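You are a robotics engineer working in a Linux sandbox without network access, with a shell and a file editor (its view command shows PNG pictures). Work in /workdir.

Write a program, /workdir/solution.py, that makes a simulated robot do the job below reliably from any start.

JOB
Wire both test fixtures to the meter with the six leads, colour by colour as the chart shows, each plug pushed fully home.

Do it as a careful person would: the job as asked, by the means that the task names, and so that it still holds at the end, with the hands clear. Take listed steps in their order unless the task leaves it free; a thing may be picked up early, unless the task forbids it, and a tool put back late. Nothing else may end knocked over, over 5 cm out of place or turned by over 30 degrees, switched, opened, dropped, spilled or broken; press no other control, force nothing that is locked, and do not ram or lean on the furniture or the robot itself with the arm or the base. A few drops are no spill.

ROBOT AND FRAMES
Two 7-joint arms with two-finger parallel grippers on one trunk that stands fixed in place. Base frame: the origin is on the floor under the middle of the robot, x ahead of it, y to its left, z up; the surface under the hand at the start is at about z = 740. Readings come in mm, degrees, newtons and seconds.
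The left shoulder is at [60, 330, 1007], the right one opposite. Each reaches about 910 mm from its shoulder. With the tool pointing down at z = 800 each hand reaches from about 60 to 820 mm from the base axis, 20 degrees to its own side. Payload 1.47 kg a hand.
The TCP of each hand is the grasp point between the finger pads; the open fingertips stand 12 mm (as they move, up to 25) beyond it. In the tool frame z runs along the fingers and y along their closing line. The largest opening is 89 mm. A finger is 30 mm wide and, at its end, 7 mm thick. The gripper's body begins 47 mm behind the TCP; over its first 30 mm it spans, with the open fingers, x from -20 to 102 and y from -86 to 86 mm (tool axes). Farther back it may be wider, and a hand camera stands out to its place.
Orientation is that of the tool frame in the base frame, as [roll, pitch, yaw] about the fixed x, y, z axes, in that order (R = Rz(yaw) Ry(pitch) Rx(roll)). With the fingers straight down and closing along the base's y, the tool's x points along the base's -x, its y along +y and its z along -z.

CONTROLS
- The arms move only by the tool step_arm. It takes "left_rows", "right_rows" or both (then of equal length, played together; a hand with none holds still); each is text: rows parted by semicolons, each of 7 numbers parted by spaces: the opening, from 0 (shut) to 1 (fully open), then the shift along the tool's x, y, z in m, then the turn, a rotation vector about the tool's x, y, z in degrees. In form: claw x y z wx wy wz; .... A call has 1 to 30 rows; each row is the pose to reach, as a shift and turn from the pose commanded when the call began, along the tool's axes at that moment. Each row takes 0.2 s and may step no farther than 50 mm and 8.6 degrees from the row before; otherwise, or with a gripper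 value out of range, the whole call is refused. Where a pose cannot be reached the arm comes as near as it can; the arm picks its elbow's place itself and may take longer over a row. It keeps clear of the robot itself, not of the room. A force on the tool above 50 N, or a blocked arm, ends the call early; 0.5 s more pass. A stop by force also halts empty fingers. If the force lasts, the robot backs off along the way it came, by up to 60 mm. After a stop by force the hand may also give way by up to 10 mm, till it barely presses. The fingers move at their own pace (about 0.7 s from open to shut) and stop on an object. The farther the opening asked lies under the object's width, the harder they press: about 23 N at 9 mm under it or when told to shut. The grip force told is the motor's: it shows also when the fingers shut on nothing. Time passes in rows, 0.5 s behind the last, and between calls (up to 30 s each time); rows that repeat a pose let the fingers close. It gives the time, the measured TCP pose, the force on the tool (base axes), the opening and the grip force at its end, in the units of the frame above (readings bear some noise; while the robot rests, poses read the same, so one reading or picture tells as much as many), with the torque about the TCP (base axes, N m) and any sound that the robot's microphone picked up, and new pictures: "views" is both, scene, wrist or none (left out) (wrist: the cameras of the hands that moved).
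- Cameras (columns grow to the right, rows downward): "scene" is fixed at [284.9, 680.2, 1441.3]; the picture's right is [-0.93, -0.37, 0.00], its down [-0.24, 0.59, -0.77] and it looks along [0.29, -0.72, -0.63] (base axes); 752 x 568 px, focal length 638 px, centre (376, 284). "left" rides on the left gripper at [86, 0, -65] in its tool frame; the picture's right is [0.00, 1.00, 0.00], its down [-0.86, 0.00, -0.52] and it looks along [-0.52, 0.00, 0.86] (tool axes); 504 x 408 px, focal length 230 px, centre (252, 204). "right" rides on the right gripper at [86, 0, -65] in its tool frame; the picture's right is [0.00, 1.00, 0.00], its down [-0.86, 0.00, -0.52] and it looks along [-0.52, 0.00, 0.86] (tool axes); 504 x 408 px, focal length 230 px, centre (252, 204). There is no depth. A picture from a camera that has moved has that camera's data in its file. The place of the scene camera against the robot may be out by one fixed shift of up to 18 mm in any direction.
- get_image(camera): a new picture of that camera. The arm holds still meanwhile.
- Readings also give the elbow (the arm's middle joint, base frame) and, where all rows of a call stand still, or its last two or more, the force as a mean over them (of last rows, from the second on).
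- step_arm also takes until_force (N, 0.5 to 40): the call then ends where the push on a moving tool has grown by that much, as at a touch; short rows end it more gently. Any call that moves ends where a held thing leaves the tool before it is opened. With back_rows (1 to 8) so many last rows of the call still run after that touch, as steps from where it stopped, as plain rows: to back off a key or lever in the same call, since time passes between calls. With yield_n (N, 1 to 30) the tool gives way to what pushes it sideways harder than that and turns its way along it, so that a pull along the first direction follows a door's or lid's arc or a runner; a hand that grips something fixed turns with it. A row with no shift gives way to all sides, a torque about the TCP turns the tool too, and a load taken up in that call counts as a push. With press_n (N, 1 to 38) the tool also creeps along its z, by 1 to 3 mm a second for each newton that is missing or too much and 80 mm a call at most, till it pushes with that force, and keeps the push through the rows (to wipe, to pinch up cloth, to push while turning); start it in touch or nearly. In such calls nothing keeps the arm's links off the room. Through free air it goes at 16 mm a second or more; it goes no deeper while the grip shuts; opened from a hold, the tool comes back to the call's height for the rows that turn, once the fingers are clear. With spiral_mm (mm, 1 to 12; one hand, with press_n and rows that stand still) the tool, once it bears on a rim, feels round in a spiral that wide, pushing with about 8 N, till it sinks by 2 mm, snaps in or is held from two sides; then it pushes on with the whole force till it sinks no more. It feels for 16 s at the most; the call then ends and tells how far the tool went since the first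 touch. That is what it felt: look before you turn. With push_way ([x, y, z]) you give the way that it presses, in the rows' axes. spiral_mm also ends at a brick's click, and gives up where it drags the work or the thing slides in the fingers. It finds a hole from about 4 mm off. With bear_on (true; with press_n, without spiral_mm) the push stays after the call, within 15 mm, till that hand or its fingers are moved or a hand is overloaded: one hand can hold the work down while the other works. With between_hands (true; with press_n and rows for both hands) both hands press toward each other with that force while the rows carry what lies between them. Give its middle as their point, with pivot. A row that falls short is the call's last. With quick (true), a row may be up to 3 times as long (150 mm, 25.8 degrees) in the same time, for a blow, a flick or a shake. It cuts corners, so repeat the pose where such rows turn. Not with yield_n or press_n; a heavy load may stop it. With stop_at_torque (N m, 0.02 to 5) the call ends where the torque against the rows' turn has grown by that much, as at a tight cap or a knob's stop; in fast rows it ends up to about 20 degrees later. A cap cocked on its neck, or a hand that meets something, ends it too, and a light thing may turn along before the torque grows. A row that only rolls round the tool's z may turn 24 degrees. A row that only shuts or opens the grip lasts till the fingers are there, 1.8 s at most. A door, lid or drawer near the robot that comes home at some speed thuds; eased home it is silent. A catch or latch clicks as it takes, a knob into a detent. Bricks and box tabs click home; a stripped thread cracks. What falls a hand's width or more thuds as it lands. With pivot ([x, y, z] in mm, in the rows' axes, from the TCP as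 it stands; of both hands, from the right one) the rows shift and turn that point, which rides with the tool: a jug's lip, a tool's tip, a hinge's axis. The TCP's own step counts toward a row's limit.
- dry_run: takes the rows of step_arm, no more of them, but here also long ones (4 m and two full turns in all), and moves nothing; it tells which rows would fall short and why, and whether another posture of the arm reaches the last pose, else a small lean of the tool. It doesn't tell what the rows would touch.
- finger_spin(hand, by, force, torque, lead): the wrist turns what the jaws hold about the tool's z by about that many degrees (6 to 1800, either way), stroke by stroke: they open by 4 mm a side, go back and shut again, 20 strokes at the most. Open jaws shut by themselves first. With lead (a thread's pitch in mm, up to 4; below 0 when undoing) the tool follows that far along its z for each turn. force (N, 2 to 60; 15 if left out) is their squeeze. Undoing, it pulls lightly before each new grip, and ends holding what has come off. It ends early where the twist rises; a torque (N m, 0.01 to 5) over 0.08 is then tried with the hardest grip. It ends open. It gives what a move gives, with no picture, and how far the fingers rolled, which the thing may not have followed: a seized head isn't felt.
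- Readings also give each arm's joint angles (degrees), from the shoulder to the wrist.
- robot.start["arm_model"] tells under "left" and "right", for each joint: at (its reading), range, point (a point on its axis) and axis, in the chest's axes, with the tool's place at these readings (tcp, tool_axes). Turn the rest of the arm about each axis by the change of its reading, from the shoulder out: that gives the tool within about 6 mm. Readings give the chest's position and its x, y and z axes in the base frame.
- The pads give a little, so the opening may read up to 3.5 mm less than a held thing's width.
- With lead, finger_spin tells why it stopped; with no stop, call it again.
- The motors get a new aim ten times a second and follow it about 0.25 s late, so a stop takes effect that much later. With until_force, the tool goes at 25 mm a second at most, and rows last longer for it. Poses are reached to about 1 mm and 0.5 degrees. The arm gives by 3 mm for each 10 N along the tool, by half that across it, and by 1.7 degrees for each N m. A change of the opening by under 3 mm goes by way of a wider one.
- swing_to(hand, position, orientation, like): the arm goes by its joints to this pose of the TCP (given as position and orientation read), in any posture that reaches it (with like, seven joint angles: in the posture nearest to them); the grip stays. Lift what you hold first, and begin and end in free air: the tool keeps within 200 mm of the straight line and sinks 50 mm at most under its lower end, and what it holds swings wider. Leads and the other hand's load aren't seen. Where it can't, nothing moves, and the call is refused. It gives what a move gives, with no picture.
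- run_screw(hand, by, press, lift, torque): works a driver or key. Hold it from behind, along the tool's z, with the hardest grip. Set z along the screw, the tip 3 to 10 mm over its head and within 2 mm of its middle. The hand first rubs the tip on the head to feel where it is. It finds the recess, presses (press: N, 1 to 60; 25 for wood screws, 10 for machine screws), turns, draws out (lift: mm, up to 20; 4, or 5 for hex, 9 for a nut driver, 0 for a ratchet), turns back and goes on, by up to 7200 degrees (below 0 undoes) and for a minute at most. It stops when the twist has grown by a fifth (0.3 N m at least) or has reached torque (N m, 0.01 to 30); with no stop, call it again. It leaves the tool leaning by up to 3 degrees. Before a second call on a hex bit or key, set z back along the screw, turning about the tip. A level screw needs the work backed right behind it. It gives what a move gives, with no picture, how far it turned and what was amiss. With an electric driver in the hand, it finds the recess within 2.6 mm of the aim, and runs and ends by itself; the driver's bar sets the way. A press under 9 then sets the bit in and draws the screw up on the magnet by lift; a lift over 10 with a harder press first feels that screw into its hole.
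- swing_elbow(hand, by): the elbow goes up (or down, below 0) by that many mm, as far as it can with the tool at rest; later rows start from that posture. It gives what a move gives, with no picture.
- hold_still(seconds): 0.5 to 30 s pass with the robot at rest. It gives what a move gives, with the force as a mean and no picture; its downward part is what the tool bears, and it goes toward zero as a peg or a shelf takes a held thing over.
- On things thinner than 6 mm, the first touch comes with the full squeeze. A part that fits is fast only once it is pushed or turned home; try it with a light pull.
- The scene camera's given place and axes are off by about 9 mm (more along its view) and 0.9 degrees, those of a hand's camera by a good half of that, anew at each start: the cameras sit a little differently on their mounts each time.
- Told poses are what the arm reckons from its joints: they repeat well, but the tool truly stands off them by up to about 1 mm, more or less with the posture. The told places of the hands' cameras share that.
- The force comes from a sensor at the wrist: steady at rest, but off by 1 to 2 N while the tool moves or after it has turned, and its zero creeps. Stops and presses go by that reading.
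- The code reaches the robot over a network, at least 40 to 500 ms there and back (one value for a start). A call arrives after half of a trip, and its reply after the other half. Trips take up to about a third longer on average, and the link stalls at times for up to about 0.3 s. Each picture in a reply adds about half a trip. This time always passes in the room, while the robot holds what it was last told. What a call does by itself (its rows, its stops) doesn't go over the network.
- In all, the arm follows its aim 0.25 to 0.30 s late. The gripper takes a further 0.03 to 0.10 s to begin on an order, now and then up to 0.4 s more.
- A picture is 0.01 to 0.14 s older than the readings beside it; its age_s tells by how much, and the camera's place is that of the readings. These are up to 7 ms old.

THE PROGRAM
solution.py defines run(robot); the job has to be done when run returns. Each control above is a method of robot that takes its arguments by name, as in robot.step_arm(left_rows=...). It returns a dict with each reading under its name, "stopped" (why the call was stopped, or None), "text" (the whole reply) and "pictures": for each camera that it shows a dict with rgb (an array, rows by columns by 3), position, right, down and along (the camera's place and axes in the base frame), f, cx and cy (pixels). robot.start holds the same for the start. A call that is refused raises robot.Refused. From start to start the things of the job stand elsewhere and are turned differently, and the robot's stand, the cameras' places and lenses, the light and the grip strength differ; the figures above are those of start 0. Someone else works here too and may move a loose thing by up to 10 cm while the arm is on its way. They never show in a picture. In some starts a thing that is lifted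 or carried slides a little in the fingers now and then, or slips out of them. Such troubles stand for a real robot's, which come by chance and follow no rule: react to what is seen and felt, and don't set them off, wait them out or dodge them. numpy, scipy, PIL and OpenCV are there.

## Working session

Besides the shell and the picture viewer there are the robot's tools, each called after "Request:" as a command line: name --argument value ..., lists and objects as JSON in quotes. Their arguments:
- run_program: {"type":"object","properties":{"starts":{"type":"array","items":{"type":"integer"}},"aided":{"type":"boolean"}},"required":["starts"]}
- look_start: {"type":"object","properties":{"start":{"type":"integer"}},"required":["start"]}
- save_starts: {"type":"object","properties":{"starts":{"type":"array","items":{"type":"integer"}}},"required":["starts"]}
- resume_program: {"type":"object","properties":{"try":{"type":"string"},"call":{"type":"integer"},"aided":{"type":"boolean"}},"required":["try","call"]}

Start 0 reads:
clock: 0.0
left_position: [358.9, 156.8, 1102.0]
left_orientation: [-179.9, -0.1, 179.9]
left_ft_force: [0.0, 0.0, 0.0]
left_moment: [0.0, 0.0, 0.0]
left_width: 88.9
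left_grip_force: 0.0
left_joint angles: [61.1, -28.1, -22.9, 118.8, -10.5, 87.4, -139.0]
left_elbow: [32.0, 423.1, 1287.9]
right_position: [411.8, -210.6, 1069.5]
right_orientation: [-180.0, 0.0, 179.9]
right_ft_force: [0.0, 0.0, 0.0]
right_moment: [0.0, 0.0, 0.0]
right_width: 88.9
right_grip_force: 0.1
right_joint angles: [79.2, -33.3, -45.3, 119.7, -23.1, 85.5, -139.0]
right_elbow: [71.8, -465.1, 1272.0]
chest position: [-0.1, 0.0, 1007.0]
chest axes: [[1.0, -0.0002, 0.0], [0.0002, 1.0, 0.0], [0.0, 0.0, 1.0]]
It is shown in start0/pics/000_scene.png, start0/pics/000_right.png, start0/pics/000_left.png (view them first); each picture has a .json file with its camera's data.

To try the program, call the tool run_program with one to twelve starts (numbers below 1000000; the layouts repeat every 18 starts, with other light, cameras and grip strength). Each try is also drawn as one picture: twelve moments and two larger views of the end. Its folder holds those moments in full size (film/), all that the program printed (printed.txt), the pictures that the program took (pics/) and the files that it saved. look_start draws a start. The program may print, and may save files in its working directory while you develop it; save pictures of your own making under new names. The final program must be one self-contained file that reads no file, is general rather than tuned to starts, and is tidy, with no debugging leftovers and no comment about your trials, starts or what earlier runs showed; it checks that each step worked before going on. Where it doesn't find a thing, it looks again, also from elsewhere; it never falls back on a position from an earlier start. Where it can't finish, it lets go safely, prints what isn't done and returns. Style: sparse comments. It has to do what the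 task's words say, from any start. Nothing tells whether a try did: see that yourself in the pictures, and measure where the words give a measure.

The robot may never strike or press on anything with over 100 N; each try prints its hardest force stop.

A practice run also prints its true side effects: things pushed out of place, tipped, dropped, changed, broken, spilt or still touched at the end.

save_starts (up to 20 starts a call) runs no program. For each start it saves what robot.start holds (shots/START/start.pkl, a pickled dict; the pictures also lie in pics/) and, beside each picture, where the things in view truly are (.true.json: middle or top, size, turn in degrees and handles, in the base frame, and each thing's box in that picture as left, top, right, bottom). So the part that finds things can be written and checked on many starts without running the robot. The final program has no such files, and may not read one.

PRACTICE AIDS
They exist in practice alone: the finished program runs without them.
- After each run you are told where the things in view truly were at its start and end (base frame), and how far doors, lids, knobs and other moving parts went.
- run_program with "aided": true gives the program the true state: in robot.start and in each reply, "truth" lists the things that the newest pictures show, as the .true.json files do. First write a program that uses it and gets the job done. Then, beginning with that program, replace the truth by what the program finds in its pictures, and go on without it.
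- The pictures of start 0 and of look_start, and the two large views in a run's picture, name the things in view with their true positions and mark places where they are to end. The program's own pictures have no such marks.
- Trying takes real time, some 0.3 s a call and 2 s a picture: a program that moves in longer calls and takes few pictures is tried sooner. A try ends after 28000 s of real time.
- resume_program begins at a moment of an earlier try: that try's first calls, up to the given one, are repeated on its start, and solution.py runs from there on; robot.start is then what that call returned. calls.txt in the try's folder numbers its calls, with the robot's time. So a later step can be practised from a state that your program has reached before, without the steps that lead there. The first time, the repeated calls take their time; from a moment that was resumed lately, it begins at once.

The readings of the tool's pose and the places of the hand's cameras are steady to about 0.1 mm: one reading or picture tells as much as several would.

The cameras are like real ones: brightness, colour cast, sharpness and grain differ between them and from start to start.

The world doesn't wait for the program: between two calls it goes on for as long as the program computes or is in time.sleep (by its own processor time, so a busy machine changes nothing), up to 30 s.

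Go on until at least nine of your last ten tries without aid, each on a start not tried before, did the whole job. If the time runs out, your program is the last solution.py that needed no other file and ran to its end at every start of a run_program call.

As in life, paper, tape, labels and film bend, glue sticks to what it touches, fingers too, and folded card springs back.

```bash
cd /workdir; ls -laR . | head -50; cat start0/pics/*.json; nproc; free -g
```

```text
.:
total 16
drwxr-xr-x  4 agent agent 4096 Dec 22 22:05 .
drwxr-xr-x 22 root  root  4096 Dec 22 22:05 ..
drwxr-xr-x  2 agent agent 4096 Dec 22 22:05 pics
drwxr-xr-x  3 agent agent 4096 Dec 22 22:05 start0

./pics:
total 8
drwxr-xr-x 2 agent agent 4096 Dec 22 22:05 .
drwxr-xr-x 4 agent agent 4096 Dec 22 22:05 ..

./start0:
total 12
drwxr-xr-x 3 agent agent 4096 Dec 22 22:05 .
drwxr-xr-x 4 agent agent 4096 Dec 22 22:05 ..
drwxr-xr-x 2 agent agent 4096 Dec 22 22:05 pics

./start0/pics:
total 1372
drwxr-xr-x 2 agent agent   4096 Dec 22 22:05 .
drwxr-xr-x 3 agent agent   4096 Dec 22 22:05 ..
-rw-r--r-- 1 agent agent    192 Jan  1  1970 000_left.json
-rw-r--r-- 1 agent agent 320575 Jan  1  1970 000_left.png
-rw-r--r-- 1 agent agent    195 Jan  1  1970 000_right.json
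-rw-r--r-- 1 agent agent 330875 Jan  1  1970 000_right.png
-rw-r--r-- 1 agent agent    197 Jan  1  1970 000_scene.json
-rw-r--r-- 1 agent agent 726893 Jan  1  1970 000_scene.png
{"position": [273.1, 155.8, 1167.1], "right": [0.002, 1.0, -0.0024], "down": [0.8572, -0.0005, 0.515], "along": [0.515, -0.0031, -0.8572], "f": 230.5, "cx": 252.0, "cy": 204.0, "age_s": 0.043}{"position": [326.0, -210.2, 1133.9], "right": [0.001, 1.0, -0.0015], "down": [0.8568, -0.0001, 0.5157], "along": [0.5157, -0.0018, -0.8568], "f": 230.5, "cx": 252.0, "cy": 204.0, "age_s": 0.036}{"position": [284.9, 680.2, 1441.3], "right": [-0.9278, -0.3731, 0.0], "down": [-0.2361, 0.5872, -0.7742], "along": [0.2888, -0.7183, -0.6329], "f": 638.5, "cx": 376.0, "cy": 284.0, "age_s": 0.061}2
               total        used        free      shared  buff/cache   available
Mem:               3           0           3           0           0           3
Swap:              0           0           0
```

View /workdir/start0/pics/000_scene.png

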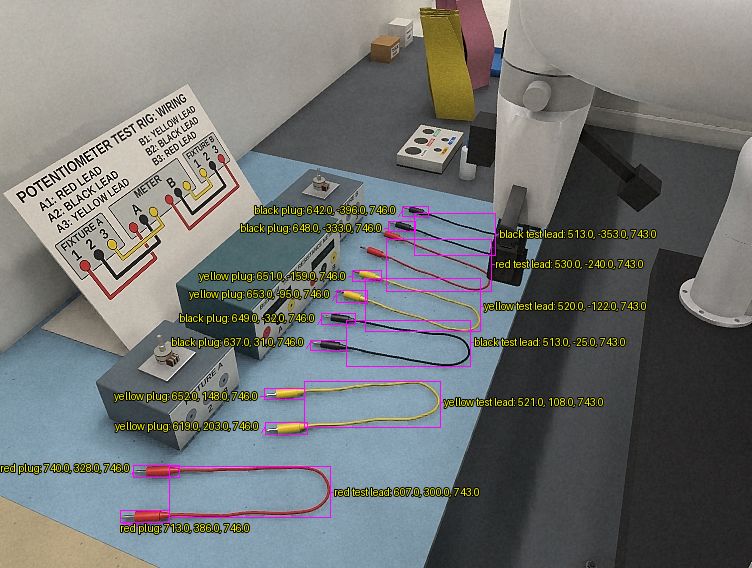

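View /workdir/start0/pics/000_right.png

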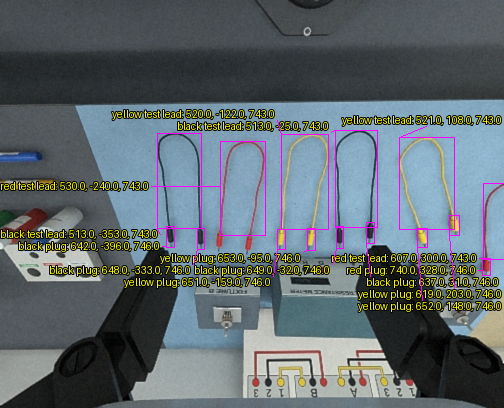

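View /workdir/start0/pics/000_left.png

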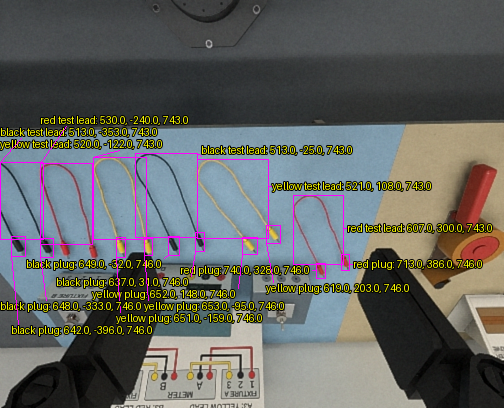

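Request:
save_starts --starts '[0,1,2,3,4,5,6,7,8,9,10,11,12,13,14,15,16,17]'

```text
shots/0: start.pkl, pics/000_scene.true.json, pics/000_right.true.json, pics/000_left.true.json
shots/1: start.pkl, pics/000_scene.true.json, pics/000_right.true.json, pics/000_left.true.json
shots/2: start.pkl, pics/000_scene.true.json, pics/000_right.true.json, pics/000_left.true.json
shots/3: start.pkl, pics/000_scene.true.json, pics/000_right.true.json, pics/000_left.true.json
shots/4: start.pkl, pics/000_scene.true.json, pics/000_right.true.json, pics/000_left.true.json
shots/5: start.pkl, pics/000_scene.true.json, pics/000_right.true.json, pics/000_left.true.json
shots/6: start.pkl, pics/000_scene.true.json, pics/000_right.true.json, pics/000_left.true.json
shots/7: start.pkl, pics/000_scene.true.json, pics/000_right.true.json, pics/000_left.true.json
shots/8: start.pkl, pics/000_scene.true.json, pics/000_right.true.json, pics/000_left.true.json
shots/9: start.pkl, pics/000_scene.true.json, pics/000_right.true.json, pics/000_left.true.json
shots/10: start.pkl, pics/000_scene.true.json, pics/000_right.true.json, pics/000_left.true.json
shots/11: start.pkl, pics/000_scene.true.json, pics/000_right.true.json, pics/000_left.true.json
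shots/12: start.pkl, pics/000_scene.true.json, pics/000_right.true.json, pics/000_left.true.json
shots/13: start.pkl, pics/000_scene.true.json, pics/000_right.true.json, pics/000_left.true.json
shots/14: start.pkl, pics/000_scene.true.json, pics/000_right.true.json, pics/000_left.true.json
shots/15: start.pkl, pics/000_scene.true.json, pics/000_right.true.json, pics/000_left.true.json
shots/16: start.pkl, pics/000_scene.true.json, pics/000_right.true.json, pics/000_left.true.json
shots/17: start.pkl, pics/000_scene.true.json, pics/000_right.true.json, pics/000_left.true.json
```

```bash
cd /workdir; ls -R shots/0; cat shots/0/pics/000_scene.true.json; echo; cat shots/0/pics/000_right.true.json; python3 -c "
import pickle
d=pickle.load(open('shots/0/start.pkl','rb'))
for k,v in d.items():
    if k!='pictures': print(k,repr(v))
for k,v in d['pictures'].items():
    print(k,{a:(b if a!='rgb' else b.shape) for a,b in v.items()})
"; python3 -V; pip list 2>/dev/null
```

```text
shots/0:
pics
start.pkl

shots/0/pics:
000_left.json
000_left.png
000_left.true.json
000_right.json
000_right.png
000_right.true.json
000_scene.json
000_scene.png
000_scene.true.json
{"time_s": 0.0, "things": [{"name": "red test lead", "centre": [607.0, 300.0, 743.0], "corners": [[715.0, 316.0, 746.0], [687.0, 374.0, 746.0], [521.0, 283.0, 742.0], [541.0, 246.0, 742.0]], "top_z": 746.0, "box": [169, 466, 330, 517]}, {"name": "red plug", "centre": [713.0, 386.0, 746.0], "size": [13.0, 12.0, 55.0], "yaw": -64.0, "tilt": 90, "foot_top_z": [740.0, 752.0], "box": [120, 510, 169, 522]}, {"name": "red plug", "centre": [740.0, 328.0, 746.0], "size": [13.0, 12.0, 55.0], "yaw": -64.0, "tilt": 90, "foot_top_z": [740.0, 752.0], "box": [133, 465, 179, 477]}, {"name": "black test lead", "centre": [513.0, -25.0, 743.0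], "corners": [[621.0, -37.0, 746.0], [609.0, 26.0, 746.0], [429.0, -22.0, 742.0], [441.0, -67.0, 742.0]], "top_z": 746.0, "box": [346, 320, 470, 366]}, {"name": "black plug", "centre": [637.0, 31.0, 746.0], "size": [13.0, 12.0, 55.0], "yaw": -79.0, "tilt": 90, "foot_top_z": [740.0, 752.0], "box": [310, 340, 346, 350]}, {"name": "black plug", "centre": [649.0, -32.0, 746.0], "size": [13.0, 12.0, 55.0], "yaw": -79.0, "tilt": 90, "foot_top_z": [740.0, 752.0], "box": [321, 313, 355, 324]}, {"name": "yellow test lead", "centre": [521.0, 108.0, 743.0], "corners": [[627.0, 133.0, 746.0], [594.0, 188.0, 746.0], [438.0, 83.0, 742.0], [465.0, 48.0, 742.0]], "top_z": 746.0, "box": [304, 381, 440, 427]}, {"name": "yellow plug", "centre": [619.0, 203.0, 746.0], "size": [13.0, 12.0, 55.0], "yaw": -59.0, "tilt": 90, "foot_top_z": [740.0, 752.0], "box": [265, 422, 307, 434]}, {"name": "yellow plug", "centre": [652.0, 148.0, 746.0], "size": [13.0, 12.0, 55.0], "yaw": -59.0, "tilt": 90, "foot_top_z": [740.0, 752.0], "box": [264, 388, 304, 399]}, {"name": "yellow test lead", "centre": [520.0, -122.0, 743.0], "corners": [[625.0, -94.0, 746.0], [436.0, -98.0, 742.0], [440.0, -142.0, 742.0], [623.0, -158.0, 746.0]], "top_z": 746.0, "box": [365, 278, 480, 331]}, {"name": "yellow plug", "centre": [653.0, -95.0, 746.0], "size": [13.0, 12.0, 55.0], "yaw": -92.0, "tilt": 90, "foot_top_z": [740.0, 752.0], "box": [336, 290, 367, 302]}, {"name": "yellow plug", "centre": [651.0, -159.0, 746.0], "size": [13.0, 12.0, 55.0], "yaw": -92.0, "tilt": 90, "foot_top_z": [740.0, 752.0], "box": [352, 270, 381, 281]}, {"name": "black test lead", "centre": [513.0, -353.0, 743.0], "corners": [[620.0, -330.0, 746.0], [437.0, -323.0, 742.0], [433.0, -373.0, 742.0], [614.0, -394.0, 746.0]], "top_z": 746.0, "box": [414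, 213, 495, 255]}, {"name": "black plug", "centre": [648.0, -333.0, 746.0], "size": [13.0, 12.0, 55.0], "yaw": -95.0, "tilt": 90, "foot_top_z": [740.0, 752.0], "box": [388, 221, 415, 231]}, {"name": "black plug", "centre": [642.0, -396.0, 746.0], "size": [13.0, 12.0, 55.0], "yaw": -95.0, "tilt": 90, "foot_top_z": [740.0, 752.0], "box": [402, 206, 428, 216]}, {"name": "red test lead", "centre": [530.0, -240.0, 743.0], "corners": [[638.0, -225.0, 746.0], [450.0, -205.0, 742.0], [445.0, -247.0, 742.0], [628.0, -288.0, 746.0]], "top_z": 746.0, "box": [386, 239, 491, 291]}]}
{"time_s": 0.0, "things": [{"name": "red test lead", "centre": [607.0, 300.0, 743.0], "corners": [[715.0, 316.0, 746.0], [687.0, 374.0, 746.0], [521.0, 283.0, 742.0], [541.0, 246.0, 742.0]], "top_z": 746.0, "box": [483, 183, 504, 259]}, {"name": "red plug", "centre": [713.0, 386.0, 746.0], "size": [13.0, 12.0, 55.0], "yaw": -64.0, "tilt": 90, "foot_top_z": [740.0, 752.0]}, {"name": "red plug", "centre": [740.0, 328.0, 746.0], "size": [13.0, 12.0, 55.0], "yaw": -64.0, "tilt": 90, "foot_top_z": [740.0, 752.0], "box": [482, 258, 490, 275]}, {"name": "black test lead", "centre": [513.0, -25.0, 743.0], "corners": [[621.0, -37.0, 746.0], [609.0, 26.0, 746.0], [429.0, -22.0, 742.0], [441.0, -67.0, 742.0]], "top_z": 746.0, "box": [335, 130, 377, 227]}, {"name": "black plug", "centre": [637.0, 31.0, 746.0], "size": [13.0, 12.0, 55.0], "yaw": -79.0, "tilt": 90, "foot_top_z": [740.0, 752.0], "box": [366, 222, 374, 243]}, {"name": "black plug", "centre": [649.0, -32.0, 746.0], "size": [13.0, 12.0, 55.0], "yaw": -79.0, "tilt": 90, "foot_top_z": [740.0, 752.0], "box": [336, 226, 343, 248]}, {"name": "yellow test lead", "centre": [521.0, 108.0, 743.0], "corners": [[627.0, 133.0, 746.0], [594.0, 188.0, 746.0], [438.0, 83.0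, 742.0], [465.0, 48.0, 742.0]], "top_z": 746.0, "box": [399, 137, 454, 229]}, {"name": "yellow plug", "centre": [619.0, 203.0, 746.0], "size": [13.0, 12.0, 55.0], "yaw": -59.0, "tilt": 90, "foot_top_z": [740.0, 752.0], "box": [449, 215, 459, 235]}, {"name": "yellow plug", "centre": [652.0, 148.0, 746.0], "size": [13.0, 12.0, 55.0], "yaw": -59.0, "tilt": 90, "foot_top_z": [740.0, 752.0], "box": [417, 228, 427, 247]}, {"name": "yellow test lead", "centre": [520.0, -122.0, 743.0], "corners": [[625.0, -94.0, 746.0], [436.0, -98.0, 742.0], [440.0, -142.0, 742.0], [623.0, -158.0, 746.0]], "top_z": 746.0, "box": [281, 134, 328, 229]}, {"name": "yellow plug", "centre": [653.0, -95.0, 746.0], "size": [13.0, 12.0, 55.0], "yaw": -92.0, "tilt": 90, "foot_top_z": [740.0, 752.0], "box": [307, 228, 315, 250]}, {"name": "yellow plug", "centre": [651.0, -159.0, 746.0], "size": [13.0, 12.0, 55.0], "yaw": -92.0, "tilt": 90, "foot_top_z": [740.0, 752.0], "box": [277, 229, 285, 249]}, {"name": "black test lead", "centre": [513.0, -353.0, 743.0], "corners": [[620.0, -330.0, 746.0], [437.0, -323.0, 742.0], [433.0, -373.0, 742.0], [614.0, -394.0, 746.0]], "top_z": 746.0, "box": [157, 133, 201, 228]}, {"name": "black plug", "centre": [648.0, -333.0, 746.0], "size": [13.0, 12.0, 55.0], "yaw": -95.0, "tilt": 90, "foot_top_z": [740.0, 752.0], "box": [197, 228, 204, 249]}, {"name": "black plug", "centre": [642.0, -396.0, 746.0], "size": [13.0, 12.0, 55.0], "yaw": -95.0, "tilt": 90, "foot_top_z": [740.0, 752.0], "box": [166, 226, 174, 247]}, {"name": "red test lead", "centre": [530.0, -240.0, 743.0], "corners": [[638.0, -225.0, 746.0], [450.0, -205.0, 742.0], [445.0, -247.0, 742.0], [628.0, -288.0, 746.0]], "top_z": 746.0, "box": [220, 141, 265, 235]}]}stopped None
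text 'clock: 0.0\nleft_position: [358.9, 156.8, 1102.0]\nleft_orientation: [-179.9, -0.1, 179.9]\nleft_ft_force: [0.0, 0.0, 0.0]\nleft_moment: [0.0, 0.0, 0.0]\nleft_width: 88.9\nleft_grip_force: 0.0\nleft_joint angles: [61.1, -28.1, -22.9, 118.8, -10.5, 87.4, -139.0]\nleft_elbow: [32.0, 423.1, 1287.9]\nright_position: [411.8, -210.6, 1069.5]\nright_orientation: [-180.0, 0.0, 179.9]\nright_ft_force: [0.0, 0.0, 0.0]\nright_moment: [0.0, 0.0, 0.0]\nright_width: 88.9\nright_grip_force: 0.1\nright_joint angles: [79.2, -33.3, -45.3, 119.7, -23.1, 85.5, -139.0]\nright_elbow: [71.8, -465.1, 1272.0]\nchest position: [-0.1, 0.0, 1007.0]\nchest axes: [[1.0, -0.0002, 0.0], [0.0002, 1.0, 0.0], [0.0, 0.0, 1.0]]'
clock 0.0
left_position [358.9, 156.8, 1102.0]
left_orientation [-179.9, -0.1, 179.9]
left_ft_force [0.0, 0.0, 0.0]
left_moment [0.0, 0.0, 0.0]
left_width 88.9
left_grip_force 0.0
left_joint angles [61.1, -28.1, -22.9, 118.8, -10.5, 87.4, -139.0]
left_elbow [32.0, 423.1, 1287.9]
right_position [411.8, -210.6, 1069.5]
right_orientation [-180.0, 0.0, 179.9]
right_ft_force [0.0, 0.0, 0.0]
right_moment [0.0, 0.0, 0.0]
right_width 88.9
right_grip_force 0.1
right_joint angles [79.2, -33.3, -45.3, 119.7, -23.1, 85.5, -139.0]
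right_elbow [71.8, -465.1, 1272.0]
chest position [-0.1, 0.0, 1007.0]
chest axes [[1.0, -0.0002, 0.0], [0.0002, 1.0, 0.0], [0.0, 0.0, 1.0]]
arm_model {'left': {'at': [61.08, -28.07, -22.95, 118.77, -10.5, 87.43, -139.03], 'range': [[-175.0, 175.0], [-116.0, 118.0], [-175.0, 175.0], [-3.0, 181.0], [-175.0, 175.0], [-95.0, 178.0], [-175.0, 175.0]], 'point': [[60.0, 330.0, 0.0], [60.0, 330.0, 0.0], [-6.7, 450.7, 258.5], [31.9, 423.2, 281.3], [301.7, 206.9, 342.0], [301.7, 206.9, 342.0], [358.9, 156.9, 245.0]], 'axis': [[0.0, 0.0, -1.0], [0.8753, 0.4835, 0.0], [0.2275, -0.4119, -0.8824], [0.6397, 0.7464, -0.1835], [-0.753, 0.6564, 0.0448], [0.6571, 0.7538, -0.0014], [0.0009, 0.001, 1.0]], 'slides': [False, False, False, False, False, False, False], 'tcp': [358.8, 156.7, 95.2], 'tool_axes': [[-1.0, 0.0018, 0.0009], [0.0018, 1.0, -0.001], [-0.0009, -0.001, -1.0]]}, 'right': {'at': [79.21, -33.33, -45.34, 119.73, -23.08, 85.47, -139.02], 'range': [[-175.0, 175.0], [-116.0, 118.0], [-175.0, 175.0], [-3.0, 181.0], [-175.0, 175.0], [-95.0, 178.0], [-175.0, 175.0]], 'point': [[60.0, -330.0, 0.0], [60.0, -330.0, 0.0], [29.9, -488.1, 244.8], [72.3, -464.8, 265.1], [354.5, -260.4, 309.1], [354.5, -260.4, 309.1], [411.9, -210.6, 212.1]], 'axis': [[0.0, 0.0, 1.0], [-0.9823, 0.1871, 0.0], [-0.1028, -0.5397, 0.8356], [-0.5793, 0.7154, 0.3908], [0.7532, 0.6531, -0.0791], [-0.6551, 0.7555, 0.0], [-0.0001, 0.0, -1.0]], 'slides': [False, False, False, False, False, False, False], 'tcp': [411.9, -210.6, 62.3], 'tool_axes': [[-1.0, 0.0009, 0.0001], [0.0009, 1.0, 0.0], [-0.0001, 0.0, -1.0]]}}
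scene {'position': array([ 284.9,  680.2, 1441.3]), 'right': array([-0.9278, -0.3731,  0.    ]), 'down': array([-0.2361,  0.5872, -0.7742]), 'along': array([ 0.2888, -0.7183, -0.6329]), 'f': 638.5, 'cx': 376.0, 'cy': 284.0, 'age_s': 0.061, 'rgb': (568, 752, 3)}
right {'position': array([ 326. , -210.2, 1133.9]), 'right': array([ 0.001 ,  1.    , -0.0015]), 'down': array([ 8.568e-01, -1.000e-04,  5.157e-01]), 'along': array([ 0.5157, -0.0018, -0.8568]), 'f': 230.5, 'cx': 252.0, 'cy': 204.0, 'age_s': 0.036, 'rgb': (408, 504, 3)}
left {'position': array([ 273.1,  155.8, 1167.1]), 'right': array([ 0.002 ,  1.    , -0.0024]), 'down': array([ 8.572e-01, -5.000e-04,  5.150e-01]), 'along': array([ 0.515 , -0.0031, -0.8572]), 'f': 230.5, 'cx': 252.0, 'cy': 204.0, 'age_s': 0.043, 'rgb': (408, 504, 3)}
Python 3.13.15
```

```bash
cd /workdir; mkdir -p tmp; python3 -c "
from PIL import Image
for g in range(5):
    im=Image.new('RGB',(1504,1136))
    for i in range(4):
        s=g*4+i
        if s<18: im.paste(Image.open(f'shots/{s}/pics/000_scene.png'),((i%2)*752,(i//2)*568))
    im.save(f'tmp/m{g}.png')
"
```

```text
(no output)
```

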